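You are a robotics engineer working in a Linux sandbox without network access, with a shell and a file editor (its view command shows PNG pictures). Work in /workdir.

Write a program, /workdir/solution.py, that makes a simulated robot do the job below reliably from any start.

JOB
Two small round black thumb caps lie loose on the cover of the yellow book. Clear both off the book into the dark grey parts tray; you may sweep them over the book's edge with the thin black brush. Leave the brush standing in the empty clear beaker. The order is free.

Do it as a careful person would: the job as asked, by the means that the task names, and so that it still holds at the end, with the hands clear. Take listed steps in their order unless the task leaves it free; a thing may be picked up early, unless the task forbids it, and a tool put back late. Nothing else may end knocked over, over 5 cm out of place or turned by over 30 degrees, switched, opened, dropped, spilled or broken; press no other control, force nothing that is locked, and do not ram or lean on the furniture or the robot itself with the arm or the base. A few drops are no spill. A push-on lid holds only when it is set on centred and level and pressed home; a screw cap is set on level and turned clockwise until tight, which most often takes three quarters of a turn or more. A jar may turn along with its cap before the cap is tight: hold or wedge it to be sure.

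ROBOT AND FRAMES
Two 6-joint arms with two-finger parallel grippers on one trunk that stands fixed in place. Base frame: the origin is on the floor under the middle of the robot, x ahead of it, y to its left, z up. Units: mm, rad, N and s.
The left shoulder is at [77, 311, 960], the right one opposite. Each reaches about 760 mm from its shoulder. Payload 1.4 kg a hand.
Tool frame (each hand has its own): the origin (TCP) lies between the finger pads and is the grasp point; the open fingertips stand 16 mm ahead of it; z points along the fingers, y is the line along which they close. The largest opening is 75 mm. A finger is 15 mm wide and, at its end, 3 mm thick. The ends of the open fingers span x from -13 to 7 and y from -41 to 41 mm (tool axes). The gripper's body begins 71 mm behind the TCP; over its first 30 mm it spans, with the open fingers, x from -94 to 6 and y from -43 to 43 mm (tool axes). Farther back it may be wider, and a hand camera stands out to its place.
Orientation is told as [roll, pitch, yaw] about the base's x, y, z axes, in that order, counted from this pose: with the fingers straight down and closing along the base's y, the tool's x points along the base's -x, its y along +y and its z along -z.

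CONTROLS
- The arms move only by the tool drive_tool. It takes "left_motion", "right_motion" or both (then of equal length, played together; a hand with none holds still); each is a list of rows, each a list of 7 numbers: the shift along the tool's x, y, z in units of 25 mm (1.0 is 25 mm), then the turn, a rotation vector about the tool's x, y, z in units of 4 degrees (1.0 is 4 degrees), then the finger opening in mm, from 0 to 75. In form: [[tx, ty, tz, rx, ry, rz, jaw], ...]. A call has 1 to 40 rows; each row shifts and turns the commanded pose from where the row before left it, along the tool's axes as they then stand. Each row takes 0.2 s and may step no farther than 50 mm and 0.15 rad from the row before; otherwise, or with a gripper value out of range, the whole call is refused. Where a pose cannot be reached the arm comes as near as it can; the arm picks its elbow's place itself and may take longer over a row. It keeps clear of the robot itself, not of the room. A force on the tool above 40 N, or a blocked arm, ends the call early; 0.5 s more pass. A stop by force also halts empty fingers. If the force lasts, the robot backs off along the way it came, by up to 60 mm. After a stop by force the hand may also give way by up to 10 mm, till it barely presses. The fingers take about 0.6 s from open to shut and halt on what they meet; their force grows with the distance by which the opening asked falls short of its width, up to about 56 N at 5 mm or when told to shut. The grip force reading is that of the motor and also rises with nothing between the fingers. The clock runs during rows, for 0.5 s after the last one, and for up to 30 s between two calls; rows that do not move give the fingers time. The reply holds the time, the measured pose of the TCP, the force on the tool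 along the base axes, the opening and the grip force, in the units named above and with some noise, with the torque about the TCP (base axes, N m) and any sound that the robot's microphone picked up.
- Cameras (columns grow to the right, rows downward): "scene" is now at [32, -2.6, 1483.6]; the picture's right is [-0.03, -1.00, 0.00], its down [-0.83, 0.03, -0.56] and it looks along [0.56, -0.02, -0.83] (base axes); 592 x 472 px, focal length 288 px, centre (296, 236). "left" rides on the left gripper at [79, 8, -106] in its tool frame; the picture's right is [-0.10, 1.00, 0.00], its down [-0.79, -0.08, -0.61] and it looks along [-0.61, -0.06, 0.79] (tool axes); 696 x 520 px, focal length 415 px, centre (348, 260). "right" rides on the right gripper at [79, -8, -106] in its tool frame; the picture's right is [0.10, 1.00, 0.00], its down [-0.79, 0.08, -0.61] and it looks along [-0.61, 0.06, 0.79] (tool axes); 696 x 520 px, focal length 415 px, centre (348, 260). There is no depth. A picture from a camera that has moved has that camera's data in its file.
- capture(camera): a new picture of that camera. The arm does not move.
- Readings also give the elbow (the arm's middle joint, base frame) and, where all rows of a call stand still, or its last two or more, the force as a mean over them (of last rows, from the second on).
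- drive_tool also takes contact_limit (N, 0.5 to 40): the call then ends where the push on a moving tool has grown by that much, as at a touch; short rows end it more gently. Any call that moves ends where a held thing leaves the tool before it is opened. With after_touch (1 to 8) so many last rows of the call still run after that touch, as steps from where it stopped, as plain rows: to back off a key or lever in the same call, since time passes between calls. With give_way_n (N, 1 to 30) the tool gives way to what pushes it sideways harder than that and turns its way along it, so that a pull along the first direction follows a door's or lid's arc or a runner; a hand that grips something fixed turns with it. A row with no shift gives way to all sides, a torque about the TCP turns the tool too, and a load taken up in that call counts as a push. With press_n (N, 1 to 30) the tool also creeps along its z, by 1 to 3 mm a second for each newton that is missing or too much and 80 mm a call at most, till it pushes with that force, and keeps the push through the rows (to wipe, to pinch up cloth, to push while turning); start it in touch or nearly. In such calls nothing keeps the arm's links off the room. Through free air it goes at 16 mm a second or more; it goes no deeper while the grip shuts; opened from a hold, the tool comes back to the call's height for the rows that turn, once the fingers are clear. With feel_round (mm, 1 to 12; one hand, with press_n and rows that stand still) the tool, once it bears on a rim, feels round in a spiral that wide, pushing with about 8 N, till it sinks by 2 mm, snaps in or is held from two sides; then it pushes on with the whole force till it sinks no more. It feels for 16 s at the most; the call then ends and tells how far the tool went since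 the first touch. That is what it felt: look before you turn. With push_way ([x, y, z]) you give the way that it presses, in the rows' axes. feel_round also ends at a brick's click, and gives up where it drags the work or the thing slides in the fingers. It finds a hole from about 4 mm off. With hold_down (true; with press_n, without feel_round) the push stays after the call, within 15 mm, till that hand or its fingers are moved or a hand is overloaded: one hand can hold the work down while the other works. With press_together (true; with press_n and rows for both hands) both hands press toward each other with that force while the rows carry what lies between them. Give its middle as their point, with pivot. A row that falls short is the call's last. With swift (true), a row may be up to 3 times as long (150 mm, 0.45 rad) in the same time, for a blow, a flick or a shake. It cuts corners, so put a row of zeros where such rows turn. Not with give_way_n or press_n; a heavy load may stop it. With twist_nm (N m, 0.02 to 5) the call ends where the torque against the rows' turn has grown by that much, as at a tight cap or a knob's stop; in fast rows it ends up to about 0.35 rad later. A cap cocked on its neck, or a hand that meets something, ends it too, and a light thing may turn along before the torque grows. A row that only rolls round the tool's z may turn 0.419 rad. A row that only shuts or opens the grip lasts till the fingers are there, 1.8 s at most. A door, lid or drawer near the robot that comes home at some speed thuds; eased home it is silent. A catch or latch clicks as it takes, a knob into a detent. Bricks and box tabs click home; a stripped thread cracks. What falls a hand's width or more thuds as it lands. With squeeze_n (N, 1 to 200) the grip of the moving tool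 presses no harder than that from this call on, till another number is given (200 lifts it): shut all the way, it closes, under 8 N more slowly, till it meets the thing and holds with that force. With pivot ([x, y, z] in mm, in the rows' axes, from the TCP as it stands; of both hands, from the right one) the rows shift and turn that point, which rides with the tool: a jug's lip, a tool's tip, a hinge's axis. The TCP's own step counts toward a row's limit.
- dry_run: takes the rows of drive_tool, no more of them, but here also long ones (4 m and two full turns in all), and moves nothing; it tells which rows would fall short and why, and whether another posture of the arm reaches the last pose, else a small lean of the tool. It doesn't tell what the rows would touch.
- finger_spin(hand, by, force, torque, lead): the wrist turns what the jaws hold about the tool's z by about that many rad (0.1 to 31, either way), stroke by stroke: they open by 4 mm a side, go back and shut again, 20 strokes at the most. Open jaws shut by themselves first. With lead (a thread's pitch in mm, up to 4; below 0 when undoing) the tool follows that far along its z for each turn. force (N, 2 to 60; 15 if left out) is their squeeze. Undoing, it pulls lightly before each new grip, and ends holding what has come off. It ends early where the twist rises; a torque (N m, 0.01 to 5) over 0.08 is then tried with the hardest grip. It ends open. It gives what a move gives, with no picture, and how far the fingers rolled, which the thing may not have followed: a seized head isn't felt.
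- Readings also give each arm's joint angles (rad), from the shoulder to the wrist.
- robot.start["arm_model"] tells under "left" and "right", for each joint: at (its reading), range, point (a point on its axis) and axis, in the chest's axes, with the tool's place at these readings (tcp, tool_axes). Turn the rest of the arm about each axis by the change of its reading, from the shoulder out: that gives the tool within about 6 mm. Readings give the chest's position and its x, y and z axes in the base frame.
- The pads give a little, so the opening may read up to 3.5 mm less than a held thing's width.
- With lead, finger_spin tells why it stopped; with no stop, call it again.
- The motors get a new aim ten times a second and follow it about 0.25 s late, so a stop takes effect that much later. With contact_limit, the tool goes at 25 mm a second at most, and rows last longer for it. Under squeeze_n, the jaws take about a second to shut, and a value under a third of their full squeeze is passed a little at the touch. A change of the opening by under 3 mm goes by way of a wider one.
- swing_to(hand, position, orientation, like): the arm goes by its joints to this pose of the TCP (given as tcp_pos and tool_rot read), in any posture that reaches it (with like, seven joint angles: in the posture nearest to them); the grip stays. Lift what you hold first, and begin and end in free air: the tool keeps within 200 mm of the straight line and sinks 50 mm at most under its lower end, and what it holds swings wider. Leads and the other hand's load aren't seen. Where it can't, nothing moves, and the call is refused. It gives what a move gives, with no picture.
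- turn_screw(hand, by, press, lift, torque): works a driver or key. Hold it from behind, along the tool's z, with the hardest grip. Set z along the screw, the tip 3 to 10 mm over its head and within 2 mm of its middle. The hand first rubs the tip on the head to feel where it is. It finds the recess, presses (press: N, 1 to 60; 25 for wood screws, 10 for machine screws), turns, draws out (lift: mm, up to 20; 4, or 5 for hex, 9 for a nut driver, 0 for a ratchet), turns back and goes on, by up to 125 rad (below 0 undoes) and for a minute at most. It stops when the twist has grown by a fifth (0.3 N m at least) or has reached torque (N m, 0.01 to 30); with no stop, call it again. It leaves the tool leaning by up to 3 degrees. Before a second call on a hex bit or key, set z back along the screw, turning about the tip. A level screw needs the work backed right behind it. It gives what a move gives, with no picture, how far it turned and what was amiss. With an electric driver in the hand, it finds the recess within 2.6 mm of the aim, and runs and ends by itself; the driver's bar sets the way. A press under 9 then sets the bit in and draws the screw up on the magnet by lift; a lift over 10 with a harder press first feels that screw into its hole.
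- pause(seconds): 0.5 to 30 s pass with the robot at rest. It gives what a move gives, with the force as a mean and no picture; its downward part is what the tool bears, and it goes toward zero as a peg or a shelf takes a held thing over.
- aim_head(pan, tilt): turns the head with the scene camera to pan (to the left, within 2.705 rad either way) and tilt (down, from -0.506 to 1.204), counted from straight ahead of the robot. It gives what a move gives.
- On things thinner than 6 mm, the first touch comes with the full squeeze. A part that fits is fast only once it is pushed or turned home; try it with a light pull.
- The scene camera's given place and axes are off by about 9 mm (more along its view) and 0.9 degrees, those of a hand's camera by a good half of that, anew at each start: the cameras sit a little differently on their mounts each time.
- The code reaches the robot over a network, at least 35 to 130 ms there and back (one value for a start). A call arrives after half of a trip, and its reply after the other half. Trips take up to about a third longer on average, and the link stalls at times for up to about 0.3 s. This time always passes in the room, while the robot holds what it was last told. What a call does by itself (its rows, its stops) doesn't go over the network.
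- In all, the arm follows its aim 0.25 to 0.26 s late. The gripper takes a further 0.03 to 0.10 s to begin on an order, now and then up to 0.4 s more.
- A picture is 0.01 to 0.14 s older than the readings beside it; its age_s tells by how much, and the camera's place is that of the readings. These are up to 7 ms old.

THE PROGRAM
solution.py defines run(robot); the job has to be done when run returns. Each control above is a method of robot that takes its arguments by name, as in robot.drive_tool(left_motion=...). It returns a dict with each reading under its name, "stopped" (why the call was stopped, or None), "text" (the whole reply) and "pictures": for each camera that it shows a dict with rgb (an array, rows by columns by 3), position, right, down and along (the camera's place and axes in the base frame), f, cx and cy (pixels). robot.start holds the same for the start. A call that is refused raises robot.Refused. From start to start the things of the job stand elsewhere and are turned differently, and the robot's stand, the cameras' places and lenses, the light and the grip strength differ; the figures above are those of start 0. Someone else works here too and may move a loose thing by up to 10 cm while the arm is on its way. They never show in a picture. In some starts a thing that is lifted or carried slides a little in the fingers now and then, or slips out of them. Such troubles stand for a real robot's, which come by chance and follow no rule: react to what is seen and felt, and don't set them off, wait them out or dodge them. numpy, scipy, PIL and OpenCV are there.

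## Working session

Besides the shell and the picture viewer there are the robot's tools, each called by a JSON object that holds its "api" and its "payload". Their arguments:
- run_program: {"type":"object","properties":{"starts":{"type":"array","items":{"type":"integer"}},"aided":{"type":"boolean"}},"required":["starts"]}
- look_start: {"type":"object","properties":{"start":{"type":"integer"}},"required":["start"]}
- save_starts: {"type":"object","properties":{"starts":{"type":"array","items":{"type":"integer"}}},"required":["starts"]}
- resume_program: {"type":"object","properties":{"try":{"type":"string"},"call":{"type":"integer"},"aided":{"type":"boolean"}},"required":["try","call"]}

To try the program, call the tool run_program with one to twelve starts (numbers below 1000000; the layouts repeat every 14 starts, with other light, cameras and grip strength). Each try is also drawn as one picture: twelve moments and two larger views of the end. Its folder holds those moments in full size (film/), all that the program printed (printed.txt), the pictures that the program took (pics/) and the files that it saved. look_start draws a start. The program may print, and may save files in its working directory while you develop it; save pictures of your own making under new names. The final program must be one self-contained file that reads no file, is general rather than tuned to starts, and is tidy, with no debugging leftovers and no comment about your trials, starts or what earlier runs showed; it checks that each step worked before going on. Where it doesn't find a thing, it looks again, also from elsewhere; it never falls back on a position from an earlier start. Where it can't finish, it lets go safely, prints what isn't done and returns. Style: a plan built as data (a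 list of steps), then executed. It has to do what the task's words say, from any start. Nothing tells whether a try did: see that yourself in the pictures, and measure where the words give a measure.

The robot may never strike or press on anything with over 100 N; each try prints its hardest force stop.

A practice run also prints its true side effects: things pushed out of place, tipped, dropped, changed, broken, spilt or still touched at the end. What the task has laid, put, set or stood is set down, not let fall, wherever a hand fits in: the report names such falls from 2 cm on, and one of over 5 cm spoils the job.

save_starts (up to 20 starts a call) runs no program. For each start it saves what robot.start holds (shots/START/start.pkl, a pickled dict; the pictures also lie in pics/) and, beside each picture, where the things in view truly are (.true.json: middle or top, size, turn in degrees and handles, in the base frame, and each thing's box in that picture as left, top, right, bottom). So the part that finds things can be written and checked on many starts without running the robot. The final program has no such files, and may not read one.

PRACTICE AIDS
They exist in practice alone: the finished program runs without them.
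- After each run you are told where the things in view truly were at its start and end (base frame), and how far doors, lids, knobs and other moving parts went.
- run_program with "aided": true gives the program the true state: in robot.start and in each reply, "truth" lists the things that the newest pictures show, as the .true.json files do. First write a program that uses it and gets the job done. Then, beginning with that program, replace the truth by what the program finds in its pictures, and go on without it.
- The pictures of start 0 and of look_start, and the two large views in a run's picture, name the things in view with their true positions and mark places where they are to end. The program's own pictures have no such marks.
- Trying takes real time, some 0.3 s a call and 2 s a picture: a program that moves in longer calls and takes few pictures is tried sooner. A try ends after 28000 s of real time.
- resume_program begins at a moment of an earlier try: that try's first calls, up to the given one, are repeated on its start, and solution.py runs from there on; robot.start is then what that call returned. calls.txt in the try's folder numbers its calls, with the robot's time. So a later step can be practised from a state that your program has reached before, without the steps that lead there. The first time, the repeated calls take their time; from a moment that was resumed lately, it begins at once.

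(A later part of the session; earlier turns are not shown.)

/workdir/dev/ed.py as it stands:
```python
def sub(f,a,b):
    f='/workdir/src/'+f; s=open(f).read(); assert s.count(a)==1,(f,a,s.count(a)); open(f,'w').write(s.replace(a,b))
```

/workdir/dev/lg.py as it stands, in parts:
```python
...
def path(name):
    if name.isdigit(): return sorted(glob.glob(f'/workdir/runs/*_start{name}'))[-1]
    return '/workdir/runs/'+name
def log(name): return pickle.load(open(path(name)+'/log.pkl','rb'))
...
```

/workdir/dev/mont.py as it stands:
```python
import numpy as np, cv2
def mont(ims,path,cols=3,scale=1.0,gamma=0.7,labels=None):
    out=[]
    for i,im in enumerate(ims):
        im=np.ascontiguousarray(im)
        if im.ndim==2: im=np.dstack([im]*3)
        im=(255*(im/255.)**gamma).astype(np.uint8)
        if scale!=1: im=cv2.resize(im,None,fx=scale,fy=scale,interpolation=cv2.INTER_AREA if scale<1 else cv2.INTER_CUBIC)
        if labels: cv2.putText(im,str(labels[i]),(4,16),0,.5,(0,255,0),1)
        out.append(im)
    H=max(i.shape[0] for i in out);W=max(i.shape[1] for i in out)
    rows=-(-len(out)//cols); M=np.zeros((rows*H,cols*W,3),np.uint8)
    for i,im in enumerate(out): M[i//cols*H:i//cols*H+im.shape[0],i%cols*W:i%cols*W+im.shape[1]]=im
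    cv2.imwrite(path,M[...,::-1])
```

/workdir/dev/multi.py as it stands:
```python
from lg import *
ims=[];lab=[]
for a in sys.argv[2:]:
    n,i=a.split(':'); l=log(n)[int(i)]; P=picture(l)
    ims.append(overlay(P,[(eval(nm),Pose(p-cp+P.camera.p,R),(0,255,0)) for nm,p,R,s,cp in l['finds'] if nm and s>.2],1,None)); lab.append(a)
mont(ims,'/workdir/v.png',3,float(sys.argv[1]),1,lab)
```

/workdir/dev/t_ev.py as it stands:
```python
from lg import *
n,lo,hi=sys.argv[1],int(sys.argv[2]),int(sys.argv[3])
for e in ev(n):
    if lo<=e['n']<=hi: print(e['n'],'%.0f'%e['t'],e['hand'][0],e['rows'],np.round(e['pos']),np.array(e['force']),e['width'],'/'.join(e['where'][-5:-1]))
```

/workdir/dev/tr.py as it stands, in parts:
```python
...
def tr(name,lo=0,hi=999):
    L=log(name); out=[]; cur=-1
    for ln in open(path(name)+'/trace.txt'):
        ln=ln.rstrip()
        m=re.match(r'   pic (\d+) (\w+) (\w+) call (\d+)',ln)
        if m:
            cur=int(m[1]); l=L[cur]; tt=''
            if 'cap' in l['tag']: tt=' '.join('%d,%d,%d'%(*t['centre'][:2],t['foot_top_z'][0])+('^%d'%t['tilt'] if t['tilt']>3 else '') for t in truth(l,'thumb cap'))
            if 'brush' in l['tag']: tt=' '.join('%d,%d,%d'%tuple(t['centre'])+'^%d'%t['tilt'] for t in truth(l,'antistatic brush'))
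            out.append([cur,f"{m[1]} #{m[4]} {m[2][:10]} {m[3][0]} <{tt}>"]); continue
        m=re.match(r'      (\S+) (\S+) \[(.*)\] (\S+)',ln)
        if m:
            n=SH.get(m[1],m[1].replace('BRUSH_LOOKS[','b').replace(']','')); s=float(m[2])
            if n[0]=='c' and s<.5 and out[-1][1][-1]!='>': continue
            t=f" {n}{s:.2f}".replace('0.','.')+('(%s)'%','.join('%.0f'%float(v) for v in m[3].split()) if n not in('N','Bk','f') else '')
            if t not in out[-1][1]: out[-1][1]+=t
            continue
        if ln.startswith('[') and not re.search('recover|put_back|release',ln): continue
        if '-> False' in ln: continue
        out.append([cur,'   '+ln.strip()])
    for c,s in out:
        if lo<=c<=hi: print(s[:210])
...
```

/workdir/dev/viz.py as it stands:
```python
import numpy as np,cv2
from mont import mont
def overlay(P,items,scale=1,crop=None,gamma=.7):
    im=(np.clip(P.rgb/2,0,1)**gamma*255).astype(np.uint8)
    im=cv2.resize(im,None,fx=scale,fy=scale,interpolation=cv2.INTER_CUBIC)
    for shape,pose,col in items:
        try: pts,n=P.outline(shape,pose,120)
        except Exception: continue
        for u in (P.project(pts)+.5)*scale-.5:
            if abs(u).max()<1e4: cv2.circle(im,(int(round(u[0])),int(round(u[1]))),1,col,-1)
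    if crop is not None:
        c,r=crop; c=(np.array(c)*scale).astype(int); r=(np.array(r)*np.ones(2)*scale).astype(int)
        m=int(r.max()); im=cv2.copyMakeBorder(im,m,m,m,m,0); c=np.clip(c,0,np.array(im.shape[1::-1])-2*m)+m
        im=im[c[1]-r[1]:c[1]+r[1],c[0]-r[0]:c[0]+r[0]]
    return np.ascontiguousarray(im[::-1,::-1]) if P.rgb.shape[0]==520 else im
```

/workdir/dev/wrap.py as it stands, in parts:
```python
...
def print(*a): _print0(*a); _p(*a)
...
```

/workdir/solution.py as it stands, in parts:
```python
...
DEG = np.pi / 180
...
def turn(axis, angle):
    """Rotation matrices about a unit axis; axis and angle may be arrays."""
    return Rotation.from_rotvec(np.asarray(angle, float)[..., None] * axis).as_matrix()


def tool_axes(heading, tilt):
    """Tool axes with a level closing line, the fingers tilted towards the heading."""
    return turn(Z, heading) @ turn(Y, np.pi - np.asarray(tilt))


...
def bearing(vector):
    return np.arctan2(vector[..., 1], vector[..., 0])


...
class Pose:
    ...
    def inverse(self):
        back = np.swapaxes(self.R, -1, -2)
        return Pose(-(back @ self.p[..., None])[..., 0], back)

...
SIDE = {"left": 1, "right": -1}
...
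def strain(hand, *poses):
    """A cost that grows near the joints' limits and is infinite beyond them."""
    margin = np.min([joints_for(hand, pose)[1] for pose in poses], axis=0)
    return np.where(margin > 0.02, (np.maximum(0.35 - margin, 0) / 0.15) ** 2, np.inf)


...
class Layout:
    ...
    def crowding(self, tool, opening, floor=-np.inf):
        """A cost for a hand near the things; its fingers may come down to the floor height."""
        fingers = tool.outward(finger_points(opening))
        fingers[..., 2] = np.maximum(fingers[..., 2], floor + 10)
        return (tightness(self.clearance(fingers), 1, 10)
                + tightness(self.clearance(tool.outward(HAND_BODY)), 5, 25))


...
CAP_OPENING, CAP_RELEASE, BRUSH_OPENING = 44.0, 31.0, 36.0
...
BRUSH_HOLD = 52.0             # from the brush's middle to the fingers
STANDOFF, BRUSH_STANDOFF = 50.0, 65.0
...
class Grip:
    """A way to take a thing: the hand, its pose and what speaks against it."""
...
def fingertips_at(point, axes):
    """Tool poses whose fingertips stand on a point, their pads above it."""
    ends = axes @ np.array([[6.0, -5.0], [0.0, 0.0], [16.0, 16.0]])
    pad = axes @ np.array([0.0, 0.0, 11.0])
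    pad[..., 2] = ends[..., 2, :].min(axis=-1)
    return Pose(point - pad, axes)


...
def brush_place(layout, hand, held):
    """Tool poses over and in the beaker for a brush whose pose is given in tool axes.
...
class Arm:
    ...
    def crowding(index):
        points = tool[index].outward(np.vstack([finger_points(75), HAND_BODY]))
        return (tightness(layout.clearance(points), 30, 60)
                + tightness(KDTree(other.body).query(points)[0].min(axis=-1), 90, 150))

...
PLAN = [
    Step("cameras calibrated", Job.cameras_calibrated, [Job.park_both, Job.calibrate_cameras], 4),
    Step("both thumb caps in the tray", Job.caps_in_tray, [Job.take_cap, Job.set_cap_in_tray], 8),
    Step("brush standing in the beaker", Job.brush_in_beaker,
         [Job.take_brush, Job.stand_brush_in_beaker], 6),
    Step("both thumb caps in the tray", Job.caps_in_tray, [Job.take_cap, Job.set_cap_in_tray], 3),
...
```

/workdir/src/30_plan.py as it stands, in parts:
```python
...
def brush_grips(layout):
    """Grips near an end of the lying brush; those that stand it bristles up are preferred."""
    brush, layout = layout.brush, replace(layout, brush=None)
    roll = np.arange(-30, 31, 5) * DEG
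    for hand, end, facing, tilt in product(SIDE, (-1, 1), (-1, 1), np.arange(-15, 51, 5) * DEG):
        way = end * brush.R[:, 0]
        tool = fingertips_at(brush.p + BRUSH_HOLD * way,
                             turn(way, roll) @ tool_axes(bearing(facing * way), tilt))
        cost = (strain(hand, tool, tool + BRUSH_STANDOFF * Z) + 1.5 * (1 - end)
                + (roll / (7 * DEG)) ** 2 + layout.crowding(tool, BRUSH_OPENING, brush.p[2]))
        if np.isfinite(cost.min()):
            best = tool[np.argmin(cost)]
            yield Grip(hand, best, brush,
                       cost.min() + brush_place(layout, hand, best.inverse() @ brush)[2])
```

```bash
cd /workdir && cat > mkdev <<'E'
#!/bin/sh
cd /workdir && ./mk && cat src/*.py dev/wrap.py $1 > solution.py && python3 -c "import ast;ast.parse(open('solution.py').read())"
E
sed -i "s/m\[1\].replace('BRUSH_LOOKS\[','b')/m[1].replace('ROLLED_','r').replace('BRUSH_LOOKS[','b')/; s/if n not in('N','Bk','f')/if n not in('N','Bk')/" dev/tr.py
cat > dev/x_roll.py <<'E'

def brush_grips(layout):
    brush, layout = layout.brush, replace(layout, brush=None)
    roll = np.array([-25, 25]) * DEG
    for hand, end, facing, tilt in product(SIDE, (-1, 1), (-1, 1), np.arange(-15, 51, 5) * DEG):
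        way = end * brush.R[:, 0]
        tool = fingertips_at(brush.p + BRUSH_HOLD * way,
                             turn(way, roll) @ tool_axes(bearing(facing * way), tilt))
        cost = (strain(hand, tool, tool + BRUSH_STANDOFF * Z) 
                + layout.crowding(tool, BRUSH_OPENING, brush.p[2]))
        if np.isfinite(cost.min()):
            best = tool[np.argmin(cost)]
            yield Grip(hand, best, brush,
                       cost.min() + brush_place(layout, hand, best.inverse() @ brush)[2])
PLAN[:] = [PLAN[0], PLAN[2], PLAN[4]]
E
./mkdev dev/x_roll.py
```

```text
(no output)
```

{"api": "run_program", "payload": {"starts": [33,35,36], "aided": true}}

```text
start 33: the program ran to its end; ended at 189 s after 79 calls; force stops 0; side effects: none; picture: runs/015_start33/film.png
truly, at the start (base frame, mm): thumb cap middle [514.0, 191.0, 794.0], turned -167.0 degrees; grey parts tray top [630.0, 76.0, 764.0], turned 0.0 degrees; thumb cap middle [626.0, 211.0, 794.0], turned 39.0 degrees; antistatic brush middle [598.0, -94.0, 758.0], turned -105.0 degrees; parts tray middle [630.0, 76.0, 771.0], turned 0.0 degrees; lab beaker middle [706.0, -253.0, 797.0], turned 179.0 degrees
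truly, at the end (base frame, mm): thumb cap middle [514.0, 191.0, 794.0], turned -167.0 degrees; grey parts tray top [630.0, 76.0, 764.0], turned 0.0 degrees; thumb cap middle [626.0, 211.0, 794.0], turned 39.0 degrees; antistatic brush middle [685.0, -253.0, 815.0], turned 160.0 degrees; beaker top [704.0, -253.0, 754.0], turned 179.0 degrees
truly, parts that move: tweezer leg turns from 0 (shut) to 4 (open) degrees: -0 at the start, -0 to -0 on the way, -0 at the end; thumb stick turns from 0 (shut) to 20 (open) degrees: -0 at the start, -0 to -0 on the way, -0 at the end; ribbon cable turns from 0 (shut) to 50 (open) degrees: 0.1 at the start, 0.1 to 0.1 on the way, 0.1 at the end; ribbon loop turns from 0 (shut) to 50 (open) degrees: -0 at the start, -0 to -0 on the way, -0 at the end; swivel cap turns from 0 (shut) to 360 (open) degrees: -0 at the start, -0 to -0 on the way, -0 at the end; flex contact pad turns from 0 (shut) to 50 (open) degrees: 1.5 at the start, 1.5 to 1.5 on the way, 1.5 at the end; test key slides from 0 (shut) to 2 (open) mm: -0 at the start, -0 to -0 on the way, -0 at the end
Setback on the way to 'brush standing in the beaker': the fingers missed
Setback on the way to 'brush standing in the beaker': the fingers missed
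Done: cameras calibrated
Done: brush standing in the beaker
Done: hands clear

start 35: the program ran to its end; ended at 247 s after 111 calls; force stops 0; side effects: none; picture: runs/015_start35/film.png
truly, at the start (base frame, mm): thumb cap middle [465.0, 177.0, 794.0], turned 18.0 degrees; grey parts tray top [580.0, 77.0, 764.0], turned 0.0 degrees; thumb cap middle [536.0, 144.0, 794.0], turned -75.0 degrees; antistatic brush middle [496.0, -135.0, 758.0], turned 40.0 degrees; beaker top [634.0, -50.0, 754.0], turned 74.0 degrees; paperback middle [534.0, 174.0, 774.0], turned 172.0 degrees; notebook middle [550.0, 150.0, 756.0], turned 0.0 degrees; parts tray middle [580.0, 77.0, 771.0], turned 0.0 degrees; lab beaker middle [634.0, -52.0, 797.0], turned 74.0 degrees; thumb stick middle [726.0, 80.0, 782.0], turned to -0.0 degrees (shut 0.0, open 20.0)
truly, at the end (base frame, mm): thumb cap middle [465.0, 177.0, 794.0], turned 18.0 degrees; grey parts tray top [580.0, 77.0, 764.0], turned 0.0 degrees; thumb cap middle [536.0, 144.0, 794.0], turned -75.0 degrees; antistatic brush middle [580.0, -203.0, 758.0], turned 24.0 degrees; beaker top [634.0, -50.0, 754.0], turned 74.0 degrees; paperback middle [534.0, 174.0, 774.0], turned 172.0 degrees
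truly, parts that move: thumb stick turns from 0 (shut) to 20 (open) degrees: -0 at the start, -0 to -0 on the way, -0 at the end; tweezer leg turns from 0 (shut) to 4 (open) degrees: -0 at the start, -0 to -0 on the way, -0 at the end; swivel cap turns from 0 (shut) to 360 (open) degrees: -0 at the start, -0 to -0 on the way, -0 at the end; flex contact pad turns from 0 (shut) to 50 (open) degrees: 1.5 at the start, 1.5 to 1.5 on the way, 1.5 at the end; thumb stick turns from 0 (shut) to 20 (open) degrees: -0 at the start, -0 to -0 on the way, -0 at the end; thumb stick turns from 0 (shut) to 20 (open) degrees: -0 at the start, -0 to -0 on the way, -0 at the end; test key slides from 0 (shut) to 2 (open) mm: -0 at the start, -0 to -0 on the way, -0 at the end
Setback on the way to 'brush standing in the beaker': the brush is not where it was
Setback on the way to 'brush standing in the beaker': stopped in row 17 (right hand): the held thing left the tool; the commanded pose is now the measured one
Setback on the way to 'brush standing in the beaker': the fingers missed
Setback on the way to 'brush standing in the beaker': the fingers missed
Setback on the way to 'brush standing in the beaker': the fingers missed
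Setback on the way to 'brush standing in the beaker': the fingers missed
Done: cameras calibrated
NOT done: brush standing in the beaker
Done: hands clear

start 36: the program ran to its end; ended at 142 s after 61 calls; force stops 0; side effects: none; picture: runs/015_start36/film.png
truly, at the start (base frame, mm): thumb cap middle [465.0, 191.0, 794.0], turned -164.0 degrees; grey parts tray top [580.0, 76.0, 764.0], turned 0.0 degrees; thumb cap middle [590.0, 167.0, 794.0], turned -60.0 degrees; antistatic brush middle [492.0, -197.0, 758.0], turned 83.0 degrees; beaker top [577.0, -128.0, 754.0], turned 142.0 degrees; paperback middle [534.0, 174.0, 774.0], turned 170.0 degrees; notebook middle [550.0, 150.0, 756.0], turned 0.0 degrees; lab beaker middle [578.0, -129.0, 797.0], turned 142.0 degrees; parts tray middle [580.0, 76.0, 771.0], turned 0.0 degrees
truly, at the end (base frame, mm): thumb cap middle [465.0, 191.0, 794.0], turned -164.0 degrees; grey parts tray top [580.0, 76.0, 764.0], turned 0.0 degrees; thumb cap middle [590.0, 167.0, 794.0], turned -60.0 degrees; antistatic brush middle [570.0, -133.0, 816.0], turned 171.0 degrees; beaker top [577.0, -128.0, 754.0], turned 142.0 degrees; paperback middle [534.0, 174.0, 774.0], turned 170.0 degrees
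truly, parts that move: tweezer leg turns from 0 (shut) to 4 (open) degrees: -0 at the start, -0 to -0 on the way, -0 at the end; swivel cap turns from 0 (shut) to 360 (open) degrees: -0 at the start, -0 to -0 on the way, -0 at the end; thumb stick turns from 0 (shut) to 20 (open) degrees: -0 at the start, -0 to -0 on the way, -0 at the end; ribbon cable turns from 0 (shut) to 50 (open) degrees: 0.1 at the start, 0.1 to 0.1 on the way, 0.1 at the end; top pedestal drawer slides from 0 (shut) to 455 (open) mm: 0 at the start, 0 to 0 on the way, 0 at the end; ribbon loop turns from 0 (shut) to 50 (open) degrees: -0 at the start, -0 to -0 on the way, -0 at the end; flex contact pad turns from 0 (shut) to 50 (open) degrees: 1.5 at the start, 1.5 to 1.5 on the way, 1.5 at the end
Setback on the way to 'brush standing in the beaker': stopped in row 19 (right hand): the held thing left the tool; the commanded pose is now the measured one
Done: cameras calibrated
Done: brush standing in the beaker
Done: hands clear
```

```bash
cd /workdir; for s in 33 35 36; do echo == $s; ./py dev/tr.py $s | grep -E 'take_brush|width|Setback' | cut -c1-120; done; ./py dev/t_ev.py 33 11 24 | cut -c1-110
```

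```text
== 33
5 #11 take_brush r <598,-94,758^0> b.91(598,-87,752)
6 #13 take_brush r <598,-94,758^0> f.72(589,-97,770)
   Setback on the way to 'brush standing in the beaker': the fingers missed
9 #26 take_brush r <611,-97,758^0> b.93(611,-91,753)
10 #28 take_brush r <611,-97,758^0> f.73(602,-105,770)
   Setback on the way to 'brush standing in the beaker': the fingers missed
14 #43 take_brush r <615,-97,758^0> b.86(616,-91,753)
15 #45 take_brush r <615,-97,758^0> b.77(614,-100,761)
   width 9.9 right tool [ 598.2 -152.9  777.3] tilt 43 cost 2.6
== 35
5 #11 take_brush r <496,-135,758^0> b.93(502,-129,755)
6 #14 take_brush l <509,-223,758^0> f.21(484,-129,801)
   Setback on the way to 'brush standing in the beaker': the brush is not where it was
9 #22 take_brush r <509,-223,758^0> b.90(515,-221,754)
10 #24 take_brush r <509,-223,758^0> f.75(511,-217,757)
   width 11.8 right tool [ 551.3 -182.4  775.6] tilt 26 cost 0.1
   Setback on the way to 'brush standing in the beaker': stopped in row 17 (right hand): the held thing left the tool; t
13 #39 take_brush r <579,-205,758^0> b.92(582,-196,762)
14 #41 take_brush r <579,-205,758^0> b.60(575,-211,759)
   Setback on the way to 'brush standing in the beaker': the fingers missed
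17 #58 take_brush r <581,-206,758^0> b.93(585,-199,760)
18 #60 take_brush r <581,-206,758^0> b.51(576,-213,760)
   Setback on the way to 'brush standing in the beaker': the fingers missed
21 #76 take_brush r <581,-206,758^0> b.92(585,-198,761)
22 #78 take_brush r <581,-206,758^0> b.51(576,-213,760)
   Setback on the way to 'brush standing in the beaker': the fingers missed
25 #95 take_brush r <582,-207,758^0> b.93(585,-199,762)
26 #97 take_brush r <582,-207,758^0> b.48(577,-213,760)
   Setback on the way to 'brush standing in the beaker': the fingers missed
== 36
5 #11 take_brush r <492,-197,758^0> b.92(495,-193,751)
6 #13 take_brush r <492,-197,758^0> f.69(488,-191,766)
   width 8.9 right tool [ 480.8 -243.3  769.2] tilt 29 cost 0.0
   Setback on the way to 'brush standing in the beaker': stopped in row 19 (right hand): the held thing left the tool; t
9 #28 take_brush r <533,-233,758^0> b.87(535,-230,749)
10 #30 take_brush r <533,-233,758^0> b.82(533,-234,757)
   width 12.5 right tool [ 472.8 -228.   772.1] tilt 39 cost 0.4
12 26 r 20 [596. -37. 831.] [-3.4 -2.3  1.4] 36.0 carry_out/take_brush/travel/follow
14 28 r 3 [604. -41. 804.] [-12.7  -6.7   1.2] 36.0 carry_out/take_brush/slide/follow
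15 30 r 7 [605. -42. 786.] [-0.1 -0.2  2. ] 36.0 take_brush/settle/slide/follow
16 32 r 6 [605. -42. 776.] [-9.5 -4.   4.8] 36.0 take_brush/touch_down/slide/follow
17 33 r 2 [607. -41. 773.] [-4.8 -1.7  3.5] 0.0 carry_out/take_brush/grasp/set_fingers
18 35 r 2 [608. -41. 776.] [-4.  -2.1  0.3] 25.0 carry_out/take_brush/grasp/set_fingers
19 37 r 10 [608. -42. 873.] [-5.9 -3.  -0.1] 25.0 recover/rise/slide/follow
20 42 r 23 [ 279. -450. 1002.] [ 3.  -0.5  1.1] 25.0 park_both/park/travel/follow
21 44 r 2 [ 279. -450. 1002.] [1.5 0.5 0.3] 75.0 recover/park_both/park/set_fingers
```

```bash
cd /workdir && ./py - <<'E'
from ed import sub
sub('30_plan.py','roll = np.arange(-30, 31, 5) * DEG','roll = np.arange(-15, 16, 5) * DEG')
sub('30_plan.py','(roll / (7 * DEG)) ** 2','(roll / (4.5 * DEG)) ** 2')
E
./mkdev
```

```text
(no output)
```

{"api": "run_program", "payload": {"starts": [33,35,36,42,45,48,55,58], "aided": true}}

```text
start 33: the program ran to its end; ended at 210 s after 93 calls; force stops 0; side effects: none; picture: runs/016_start33/film.png
truly, at the start (base frame, mm): thumb cap middle [514.0, 191.0, 794.0], turned -167.0 degrees; grey parts tray top [630.0, 76.0, 764.0], turned 0.0 degrees; thumb cap middle [626.0, 211.0, 794.0], turned 39.0 degrees; antistatic brush middle [598.0, -94.0, 758.0], turned -105.0 degrees; parts tray middle [630.0, 76.0, 771.0], turned 0.0 degrees; lab beaker middle [706.0, -253.0, 797.0], turned 179.0 degrees
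truly, at the end (base frame, mm): thumb cap middle [647.0, 63.0, 773.0], turned -176.0 degrees; grey parts tray top [631.0, 76.0, 764.0], turned 0.0 degrees; thumb cap middle [607.0, 72.0, 773.0], turned 29.0 degrees; antistatic brush middle [683.0, -254.0, 816.0], turned -142.0 degrees; beaker top [704.0, -253.0, 754.0], turned 179.0 degrees
truly, parts that move: thumb stick turns from 0 (shut) to 20 (open) degrees: -0 at the start, -0 to -0 on the way, -0 at the end; ribbon cable turns from 0 (shut) to 50 (open) degrees: 0.1 at the start, 0.1 to 0.1 on the way, 0.1 at the end; thumb stick turns from 0 (shut) to 20 (open) degrees: -0 at the start, -0 to -0 on the way, -0 at the end; ribbon loop turns from 0 (shut) to 50 (open) degrees: -0 at the start, -0 to -0 on the way, -0 at the end; flex contact pad turns from 0 (shut) to 50 (open) degrees: 1.5 at the start, 1.5 to 1.5 on the way, 1.5 at the end; flex tail turns from 0 (shut) to 50 (open) degrees: -0 at the start, -0 to -0 on the way, -0 at the end; tweezer leg turns from 0 (shut) to 4 (open) degrees: -0 at the start, -0 to -0 on the way, -0 at the end; thumb stick turns from 0 (shut) to 20 (open) degrees: -0 at the start, -0 to -0 on the way, -0 at the end
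Done: cameras calibrated
Done: both thumb caps in the tray
Done: brush standing in the beaker
Done: hands clear

start 35: the program ran to its end; ended at 221 s after 104 calls; force stops 0; side effects: none; picture: runs/016_start35/film.png
truly, at the start (base frame, mm): thumb cap middle [465.0, 177.0, 794.0], turned 18.0 degrees; grey parts tray top [580.0, 77.0, 764.0], turned 0.0 degrees; thumb cap middle [536.0, 144.0, 794.0], turned -75.0 degrees; antistatic brush middle [496.0, -135.0, 758.0], turned 40.0 degrees; beaker top [634.0, -50.0, 754.0], turned 74.0 degrees; paperback middle [534.0, 174.0, 774.0], turned 172.0 degrees; notebook middle [550.0, 150.0, 756.0], turned 0.0 degrees; parts tray middle [580.0, 77.0, 771.0], turned 0.0 degrees; lab beaker middle [634.0, -52.0, 797.0], turned 74.0 degrees; thumb stick middle [726.0, 80.0, 782.0], turned to -0.0 degrees (shut 0.0, open 20.0)
truly, at the end (base frame, mm): thumb cap middle [606.0, 76.0, 773.0], turned 9.0 degrees; grey parts tray top [580.0, 76.0, 764.0], turned 0.0 degrees; thumb cap middle [559.0, 76.0, 773.0], turned -88.0 degrees; antistatic brush middle [635.0, -46.0, 817.0], turned 58.0 degrees; beaker top [634.0, -50.0, 754.0], turned 74.0 degrees; paperback middle [534.0, 174.0, 774.0], turned 171.0 degrees
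truly, parts that move: thumb stick turns from 0 (shut) to 20 (open) degrees: -0 at the start, -0 to -0 on the way, -0 at the end; thumb stick turns from 0 (shut) to 20 (open) degrees: -0 at the start, -0 to -0 on the way, -0 at the end; thumb stick turns from 0 (shut) to 20 (open) degrees: -0 at the start, -0 to -0 on the way, -0 at the end; flex tail turns from 0 (shut) to 50 (open) degrees: -0 at the start, -0 to -0 on the way, -0 at the end; ribbon cable turns from 0 (shut) to 50 (open) degrees: 0.1 at the start, 0.1 to 0.1 on the way, 0.1 at the end; ribbon loop turns from 0 (shut) to 50 (open) degrees: -0 at the start, -0 to -0 on the way, -0 at the end; flex contact pad turns from 0 (shut) to 50 (open) degrees: 1.5 at the start, 1.5 to 1.5 on the way, 1.5 at the end; flex cable turns from 0 (shut) to 50 (open) degrees: -0 at the start, -0 to -0 on the way, -0 at the end
Setback on the way to 'both thumb caps in the tray': the cap is not where it was
Done: cameras calibrated
Done: both thumb caps in the tray
Done: brush standing in the beaker
Done: hands clear

start 36: the program ran to its end; ended at 250 s after 114 calls; force stops 0; side effects: none; picture: runs/016_start36/film.png
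truly, at the start (base frame, mm): thumb cap middle [465.0, 191.0, 794.0], turned -164.0 degrees; grey parts tray top [580.0, 76.0, 764.0], turned 0.0 degrees; thumb cap middle [590.0, 167.0, 794.0], turned -60.0 degrees; antistatic brush middle [492.0, -197.0, 758.0], turned 83.0 degrees; beaker top [577.0, -128.0, 754.0], turned 142.0 degrees; paperback middle [534.0, 174.0, 774.0], turned 170.0 degrees; notebook middle [550.0, 150.0, 756.0], turned 0.0 degrees; lab beaker middle [578.0, -129.0, 797.0], turned 142.0 degrees; parts tray middle [580.0, 76.0, 771.0], turned 0.0 degrees
truly, at the end (base frame, mm): thumb cap middle [599.0, 63.0, 773.0], turned -172.0 degrees; grey parts tray top [580.0, 76.0, 764.0], turned 0.0 degrees; thumb cap middle [558.0, 74.0, 773.0], turned -69.0 degrees; antistatic brush middle [565.0, -152.0, 820.0], turned 68.0 degrees; beaker top [577.0, -128.0, 754.0], turned 142.0 degrees; paperback middle [534.0, 174.0, 774.0], turned 171.0 degrees
truly, parts that move: thumb stick turns from 0 (shut) to 20 (open) degrees: -0 at the start, -0 to -0 on the way, -0 at the end; ribbon cable turns from 0 (shut) to 50 (open) degrees: 0.1 at the start, 0.1 to 0.1 on the way, 0.1 at the end; thumb stick turns from 0 (shut) to 20 (open) degrees: -0 at the start, -0 to -0 on the way, -0 at the end; ribbon loop turns from 0 (shut) to 50 (open) degrees: -0 at the start, -0 to -0 on the way, -0 at the end; flex contact pad turns from 0 (shut) to 50 (open) degrees: 1.5 at the start, 1.5 to 1.5 on the way, 1.5 at the end; flex tail turns from 0 (shut) to 50 (open) degrees: -0 at the start, -0 to -0 on the way, -0 at the end; tweezer leg turns from 0 (shut) to 4 (open) degrees: -0 at the start, -0 to -0 on the way, -0 at the end; swivel cap turns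 from 0 (shut) to 360 (open) degrees: -0 at the start, -0 to -0 on the way, -0 at the end
Setback on the way to 'brush standing in the beaker': stopped in row 24 (right hand): the held thing left the tool; the commanded pose is now the measured one
Done: cameras calibrated
Done: both thumb caps in the tray
Done: brush standing in the beaker
Done: hands clear

start 42: the program ran to its end; ended at 250 s after 113 calls; force stops 0; side effects: none; picture: runs/016_start42/film.png
truly, at the start (base frame, mm): thumb cap middle [630.0, 139.0, 794.0], turned -145.0 degrees; grey parts tray top [680.0, 27.0, 764.0], turned 0.0 degrees; thumb cap middle [689.0, 104.0, 794.0], turned 140.0 degrees; antistatic brush middle [534.0, -116.0, 758.0], turned -63.0 degrees; beaker top [710.0, -121.0, 754.0], turned -128.0 degrees
truly, at the end (base frame, mm): thumb cap middle [669.0, 17.0, 773.0], turned -104.0 degrees; grey parts tray top [680.0, 26.0, 764.0], turned 0.0 degrees; thumb cap middle [650.0, 41.0, 773.0], turned 172.0 degrees; antistatic brush middle [716.0, -99.0, 816.0], turned 47.0 degrees; beaker top [710.0, -121.0, 754.0], turned -128.0 degrees
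truly, parts that move: thumb stick turns from 0 (shut) to 20 (open) degrees: -0 at the start, -0 to -0 on the way, -0 at the end; thumb stick turns from 0 (shut) to 20 (open) degrees: -0 at the start, -0 to -0 on the way, -0 at the end; swivel cap turns from 0 (shut) to 360 (open) degrees: -0 at the start, -0 to -0 on the way, -0 at the end; ribbon cable turns from 0 (shut) to 50 (open) degrees: 0.1 at the start, 0.1 to 0.1 on the way, 0.1 at the end; ribbon loop turns from 0 (shut) to 50 (open) degrees: -0 at the start, -0 to -0 on the way, -0 at the end; flex contact pad turns from 0 (shut) to 50 (open) degrees: 1.5 at the start, 1.5 to 1.5 on the way, 1.5 at the end; flex tail turns from 0 (shut) to 50 (open) degrees: -0 at the start, -0 to -0 on the way, -0 at the end; tweezer leg turns from 0 (shut) to 4 (open) degrees: -0 at the start, -0 to -0 on the way, -0 at the end
Setback on the way to 'both thumb caps in the tray': the cap is not where it was
Done: cameras calibrated
Done: both thumb caps in the tray
Done: brush standing in the beaker
Done: hands clear

start 45: the program ran to its end; ended at 215 s after 95 calls; force stops 0; side effects: none; picture: runs/016_start45/film.png
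truly, at the start (base frame, mm): thumb cap middle [601.0, 156.0, 794.0], turned 17.0 degrees; grey parts tray top [630.0, 27.0, 764.0], turned 0.0 degrees; thumb cap middle [646.0, 124.0, 794.0], turned -85.0 degrees; antistatic brush middle [517.0, -214.0, 758.0], turned 140.0 degrees; beaker top [667.0, -104.0, 754.0], turned -87.0 degrees; paperback middle [584.0, 124.0, 774.0], turned 169.0 degrees; lab beaker middle [667.0, -102.0, 797.0], turned -87.0 degrees; notebook middle [600.0, 100.0, 756.0], turned 0.0 degrees; parts tray middle [630.0, 27.0, 771.0], turned 0.0 degrees
truly, at the end (base frame, mm): thumb cap middle [630.0, 11.0, 773.0], turned 25.0 degrees; grey parts tray top [630.0, 27.0, 764.0], turned 0.0 degrees; thumb cap middle [611.0, 30.0, 773.0], turned -93.0 degrees; antistatic brush middle [653.0, -117.0, 815.0], turned -147.0 degrees; beaker top [667.0, -104.0, 754.0], turned -87.0 degrees
truly, parts that move: thumb stick turns from 0 (shut) to 20 (open) degrees: -0 at the start, -0 to -0 on the way, -0 at the end; thumb stick turns from 0 (shut) to 20 (open) degrees: -0 at the start, -0 to -0 on the way, -0 at the end; tweezer leg turns from 0 (shut) to 4 (open) degrees: -0 at the start, -0 to -0 on the way, -0 at the end; ribbon cable turns from 0 (shut) to 50 (open) degrees: 0.1 at the start, 0.1 to 0.1 on the way, 0.1 at the end; ribbon loop turns from 0 (shut) to 50 (open) degrees: -0 at the start, -0 to -0 on the way, -0 at the end; flex contact pad turns from 0 (shut) to 50 (open) degrees: 1.5 at the start, 1.5 to 1.5 on the way, 1.5 at the end; flex tail turns from 0 (shut) to 50 (open) degrees: -0 at the start, -0 to -0 on the way, -0 at the end; flex cable turns from 0 (shut) to 50 (open) degrees: -0 at the start, -0 to -0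 on the way, -0 at the end
Done: cameras calibrated
Done: both thumb caps in the tray
Done: brush standing in the beaker
Done: hands clear

start 48: the program ran to its end; ended at 207 s after 93 calls; force stops 0; side effects: none; picture: runs/016_start48/film.png
truly, at the start (base frame, mm): thumb cap middle [573.0, 162.0, 794.0], turned 26.0 degrees; grey parts tray top [630.0, 76.0, 764.0], turned 0.0 degrees; thumb cap middle [610.0, 208.0, 794.0], turned 90.0 degrees; antistatic brush middle [506.0, -134.0, 758.0], turned -105.0 degrees; beaker top [674.0, -256.0, 754.0], turned -78.0 degrees; lab beaker middle [674.0, -254.0, 797.0], turned -78.0 degrees; parts tray middle [630.0, 76.0, 771.0], turned 0.0 degrees
truly, at the end (base frame, mm): thumb cap middle [645.0, 74.0, 773.0], turned 20.0 degrees; grey parts tray top [630.0, 76.0, 764.0], turned 0.0 degrees; thumb cap middle [607.0, 72.0, 773.0], turned 77.0 degrees; antistatic brush middle [656.0, -250.0, 821.0], turned 159.0 degrees; beaker top [674.0, -256.0, 754.0], turned -78.0 degrees
truly, parts that move: thumb stick turns from 0 (shut) to 20 (open) degrees: -0 at the start, -0 to -0 on the way, -0 at the end; ribbon cable turns from 0 (shut) to 50 (open) degrees: 0.1 at the start, 0.1 to 0.1 on the way, 0.1 at the end; thumb stick turns from 0 (shut) to 20 (open) degrees: -0 at the start, -0 to -0 on the way, -0 at the end; ribbon loop turns from 0 (shut) to 50 (open) degrees: -0 at the start, -0 to -0 on the way, -0 at the end; flex contact pad turns from 0 (shut) to 50 (open) degrees: 1.5 at the start, 1.5 to 1.5 on the way, 1.5 at the end; flex tail turns from 0 (shut) to 50 (open) degrees: -0 at the start, -0 to -0 on the way, -0 at the end; tweezer leg turns from 0 (shut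) to 4 (open) degrees: -0 at the start, -0 to -0 on the way, -0 at the end; thumb stick turns from 0 (shut) to 20 (open) degrees: -0 at the start, -0 to -0 on the way, -0 at the end
Done: cameras calibrated
Done: both thumb caps in the tray
Done: brush standing in the beaker
Done: hands clear

start 55: the program ran to its end; ended at 205 s after 91 calls; force stops 0; side effects: none; picture: runs/016_start55/film.png
truly, at the start (base frame, mm): thumb cap middle [593.0, 113.0, 794.0], turned -168.0 degrees; grey parts tray top [630.0, 27.0, 764.0], turned 0.0 degrees; thumb cap middle [640.0, 130.0, 794.0], turned -29.0 degrees; antistatic brush middle [578.0, -74.0, 758.0], turned -167.0 degrees; lab beaker middle [614.0, -278.0, 797.0], turned -129.0 degrees; parts tray middle [630.0, 27.0, 771.0], turned 0.0 degrees; paperback middle [584.0, 124.0, 774.0], turned 171.0 degrees
truly, at the end (base frame, mm): thumb cap middle [633.0, 17.0, 773.0], turned -155.0 degrees; grey parts tray top [631.0, 26.0, 764.0], turned 0.0 degrees; thumb cap middle [597.0, 27.0, 773.0], turned -19.0 degrees; antistatic brush middle [612.0, -275.0, 817.0], turned 131.0 degrees; beaker top [613.0, -279.0, 754.0], turned -129.0 degrees; lab beaker middle [614.0, -278.0, 797.0], turned -129.0 degrees
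truly, parts that move: thumb stick turns from 0 (shut) to 20 (open) degrees: -0 at the start, -0 to -0 on the way, -0 at the end; thumb stick turns from 0 (shut) to 20 (open) degrees: -0 at the start, -0 to -0 on the way, -0 at the end; flex contact pad turns from 0 (shut) to 50 (open) degrees: 1.5 at the start, 1.5 to 1.5 on the way, 1.5 at the end; ribbon cable turns from 0 (shut) to 50 (open) degrees: 0.1 at the start, 0.1 to 0.1 on the way, 0.1 at the end; ribbon loop turns from 0 (shut) to 50 (open) degrees: -0 at the start, -0 to -0 on the way, -0 at the end; flex tail turns from 0 (shut) to 50 (open) degrees: -0 at the start, -0 to -0 on the way, -0 at the end; flex cable turns from 0 (shut) to 50 (open) degrees: -0 at the start, -0 to -0 on the way, -0 at the end; tweezer leg turns from 0 (shut) to 4 (open) degrees: -0 at the start, -0 to -0 on the way, -0 at the end
Done: cameras calibrated
Done: both thumb caps in the tray
Done: brush standing in the beaker
Done: hands clear

start 58: the program ran to its end; ended at 231 s after 104 calls; force stops 0; side effects: none; picture: runs/016_start58/film.png
truly, at the start (base frame, mm): thumb cap middle [622.0, 102.0, 794.0], turned 179.0 degrees; grey parts tray top [680.0, 27.0, 764.0], turned 0.0 degrees; thumb cap middle [593.0, 148.0, 794.0], turned -34.0 degrees; antistatic brush middle [671.0, -112.0, 758.0], turned 174.0 degrees; beaker top [618.0, -259.0, 754.0], turned -179.0 degrees; lab beaker middle [620.0, -259.0, 797.0], turned -179.0 degrees; paperback middle [634.0, 124.0, 774.0], turned 170.0 degrees; notebook middle [650.0, 100.0, 756.0], turned 0.0 degrees; parts tray middle [680.0, 27.0, 771.0], turned 0.0 degrees
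truly, at the end (base frame, mm): thumb cap middle [675.0, 19.0, 773.0], turned -166.0 degrees; grey parts tray top [680.0, 26.0, 764.0], turned 0.0 degrees; thumb cap middle [646.0, 34.0, 773.0], turned -33.0 degrees; antistatic brush middle [611.0, -277.0, 815.0], turned -100.0 degrees; beaker top [618.0, -259.0, 754.0], turned -180.0 degrees; lab beaker middle [620.0, -259.0, 797.0], turned -180.0 degrees
truly, parts that move: thumb stick turns from 0 (shut) to 20 (open) degrees: -0 at the start, -0 to -0 on the way, -0 at the end; thumb stick turns from 0 (shut) to 20 (open) degrees: -0 at the start, -0 to -0 on the way, -0 at the end; tweezer leg turns from 0 (shut) to 4 (open) degrees: -0 at the start, -0 to -0 on the way, -0 at the end; ribbon cable turns from 0 (shut) to 50 (open) degrees: 0.1 at the start, 0.1 to 0.1 on the way, 0.1 at the end; ribbon loop turns from 0 (shut) to 50 (open) degrees: -0 at the start, -0 to -0 on the way, -0 at the end; flex contact pad turns from 0 (shut) to 50 (open) degrees: 1.5 at the start, 1.5 to 1.5 on the way, 1.5 at the end; flex tail turns from 0 (shut) to 50 (open) degrees: -0 at the start, -0 to -0 on the way, -0 at the end; swivel cap turns from 0 (shut) to 360 (open) degrees: -0 at the start, -0 to -0 on the way, -0 at the end
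Setback on the way to 'both thumb caps in the tray': the cap is not where it was
Done: cameras calibrated
Done: both thumb caps in the tray
Done: brush standing in the beaker
Done: hands clear
```

```bash
cd /workdir && cat > dev/summ.py <<'E'
from lg import *
import re,collections
st=collections.defaultdict(list)
for pat in sys.argv[1:]:
    for d in sorted(glob.glob('/workdir/runs/'+pat+'_*')):
        n=os.path.basename(d); L=log(n)
        for i,l in enumerate(L):
            seen=set()
            for nm,p,R,s,cp in l['finds']:
                if nm in seen or nm and ('[' in nm): continue
                seen.add(nm); st[l['tag'][:14],l['cam']=='scene' and 's' or 'h',(nm or 'f')[:5]].append((round(s,2),f'{n[9:]}:{i}'))
for k,v in sorted(st.items()):
    v.sort(); print(*k,len(v),'med',v[len(v)//2][0],' '.join(f'{s}@{w}' for s,w in v[:5]))
    if k[2]=='STICK': print('     ',[int(s*100) for s,w in v])
E
./py dev/summ.py 016; for s in 42 58 35; do ./py dev/tr.py $s | grep -B2 Setback | cut -c1-150; done;  ./py dev/tr.py 36 | grep -B2 -A7 Setback | cut -c1-150
```

```text
brush_in_beake h BEAKE 9 med 0.54 0.38@45:27 0.42@45:28 0.48@42:33 0.48@55:27 0.54@48:26
brush_in_beake h STICK 9 med 0.69 0.44@45:27 0.54@35:31 0.66@48:26 0.67@36:31 0.69@55:27
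      [44, 54, 66, 67, 69, 79, 81, 82, 83]
brush_in_beake s BEAKE 17 med 0.58 0.37@33:26 0.44@45:26 0.46@42:32 0.5@35:30 0.51@36:30
brush_in_beake s STICK 17 med 0.34 0.09@48:17 0.13@45:16 0.15@42:21 0.18@33:16 0.18@35:20
      [9, 13, 15, 18, 18, 19, 24, 28, 34, 60, 62, 69, 70, 78, 80, 85, 87]
calibrate_came h f 16 med 0.71 0.56@35:0 0.59@33:0 0.67@45:1 0.68@36:0 0.69@35:1
caps_in_tray h CAP_L 19 med 0.91 0.74@45:9 0.87@42:13 0.87@42:7 0.87@48:10 0.88@35:13
caps_in_tray h TRAY_ 35 med 0.73 0.58@45:29 0.58@45:4 0.67@48:27 0.69@35:10 0.69@42:4
set_cap_in_tra h TRAY_ 16 med 0.61 0.46@55:8 0.54@33:13 0.54@48:9 0.55@33:8 0.58@45:13
sight_brush h BEAKE 22 med 0.57 0.43@55:24 0.48@42:27 0.49@35:28 0.49@48:23 0.5@45:20
sight_brush h f 22 med 0.83 0.59@45:20 0.65@45:22 0.69@36:26 0.77@35:28 0.77@36:24
sight_brush s BEAKE 22 med 0.58 0.05@42:28 0.22@45:19 0.42@45:23 0.47@36:27 0.49@35:27
sight_brush s f 22 med 0.71 0.38@45:19 0.41@45:21 0.47@48:20 0.54@45:23 0.57@48:22
survey s BEAKE 29 med 0.65 0.26@42:30 0.36@33:25 0.46@35:29 0.46@45:15 0.47@45:3
survey s BOOK_ 28 med 0.91 0.78@58:6 0.79@42:6 0.79@58:19 0.79@58:27 0.82@58:3
survey s BRUSH 28 med 0.87 0.44@33:25 0.5@45:25 0.53@55:25 0.54@48:24 0.55@36:29
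survey s NOTEB 28 med 0.28 0.24@35:12 0.24@35:19 0.24@35:29 0.24@58:19 0.24@58:27
survey s TRAY_ 28 med 0.8 0.77@48:24 0.77@48:3 0.78@36:29 0.78@48:16 0.78@58:19
take_brush h BRUSH 14 med 0.89 0.68@58:22 0.77@58:21 0.82@33:18 0.82@55:17 0.84@45:18
take_brush h f 4 med 0.75 0.58@35:22 0.64@42:23 0.75@36:18 0.82@36:22
take_cap h CAP_L 56 med 0.88 0.42@35:11 0.46@58:5 0.52@58:8 0.53@42:16 0.55@42:17
4 #10 caps_in_tr l <630,139,785 689,104,785> T.69(684,18,768) c.88(704,114,787) c.86(642,149,791)
5 #12 take_cap l <689,139,785 689,104,785> c.86(690,139,792) c.60(690,104,792)
   Setback on the way to 'both thumb caps in the tray': the cap is not where it was
4 #10 caps_in_tr l <622,102,785 593,148,785> T.73(678,28,751) c.95(609,144,794) c.92(637,99,792)
5 #12 take_cap l <622,102,785 593,148,785> c.46(623,111,782) c1.56(674,94,746) c2.55(682,88,743)
   Setback on the way to 'both thumb caps in the tray': the cap is not where it was
10 #36 caps_in_tr l <606,76,764 536,144,785> T.69(587,80,764) IN1.00(608,73,766) c.91(532,137,792)
11 #38 take_cap l <606,76,764 563,194,785> c.42(564,106,814) c1.53(555,109,816) c2.57(559,107,811)
   Setback on the way to 'both thumb caps in the tray': the cap is not where it was
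18 #61 take_brush r <492,-197,758^0> f.75(491,-192,773)
   width 8.9 right tool [ 493.4 -245.1  766.1] tilt 16 cost 3.0
   Setback on the way to 'brush standing in the beaker': stopped in row 24 (right hand): the held thing left the tool; the commanded pose is now the m
   [136s #69] recover
   [136s #69] put_back
   [136s #69] release
19 #75 survey s <> G.65(594,-134,731) b.87(536,-244,729) Bk.93 T.80(590,71,744) N.26
20 #76 brush_in_b s <527,-236,758^0> G.75(592,-134,733) st.28(637,-138,717)
21 #78 take_brush r <527,-236,758^0> b.89(529,-234,750)
22 #80 take_brush r <527,-236,758^0> f.82(522,-232,769)
```

```bash
cd /workdir && ./py dev/multi.py .6 58:5 58:8 35:11 55:8 45:19 45:27
```

```text
(no output)
```

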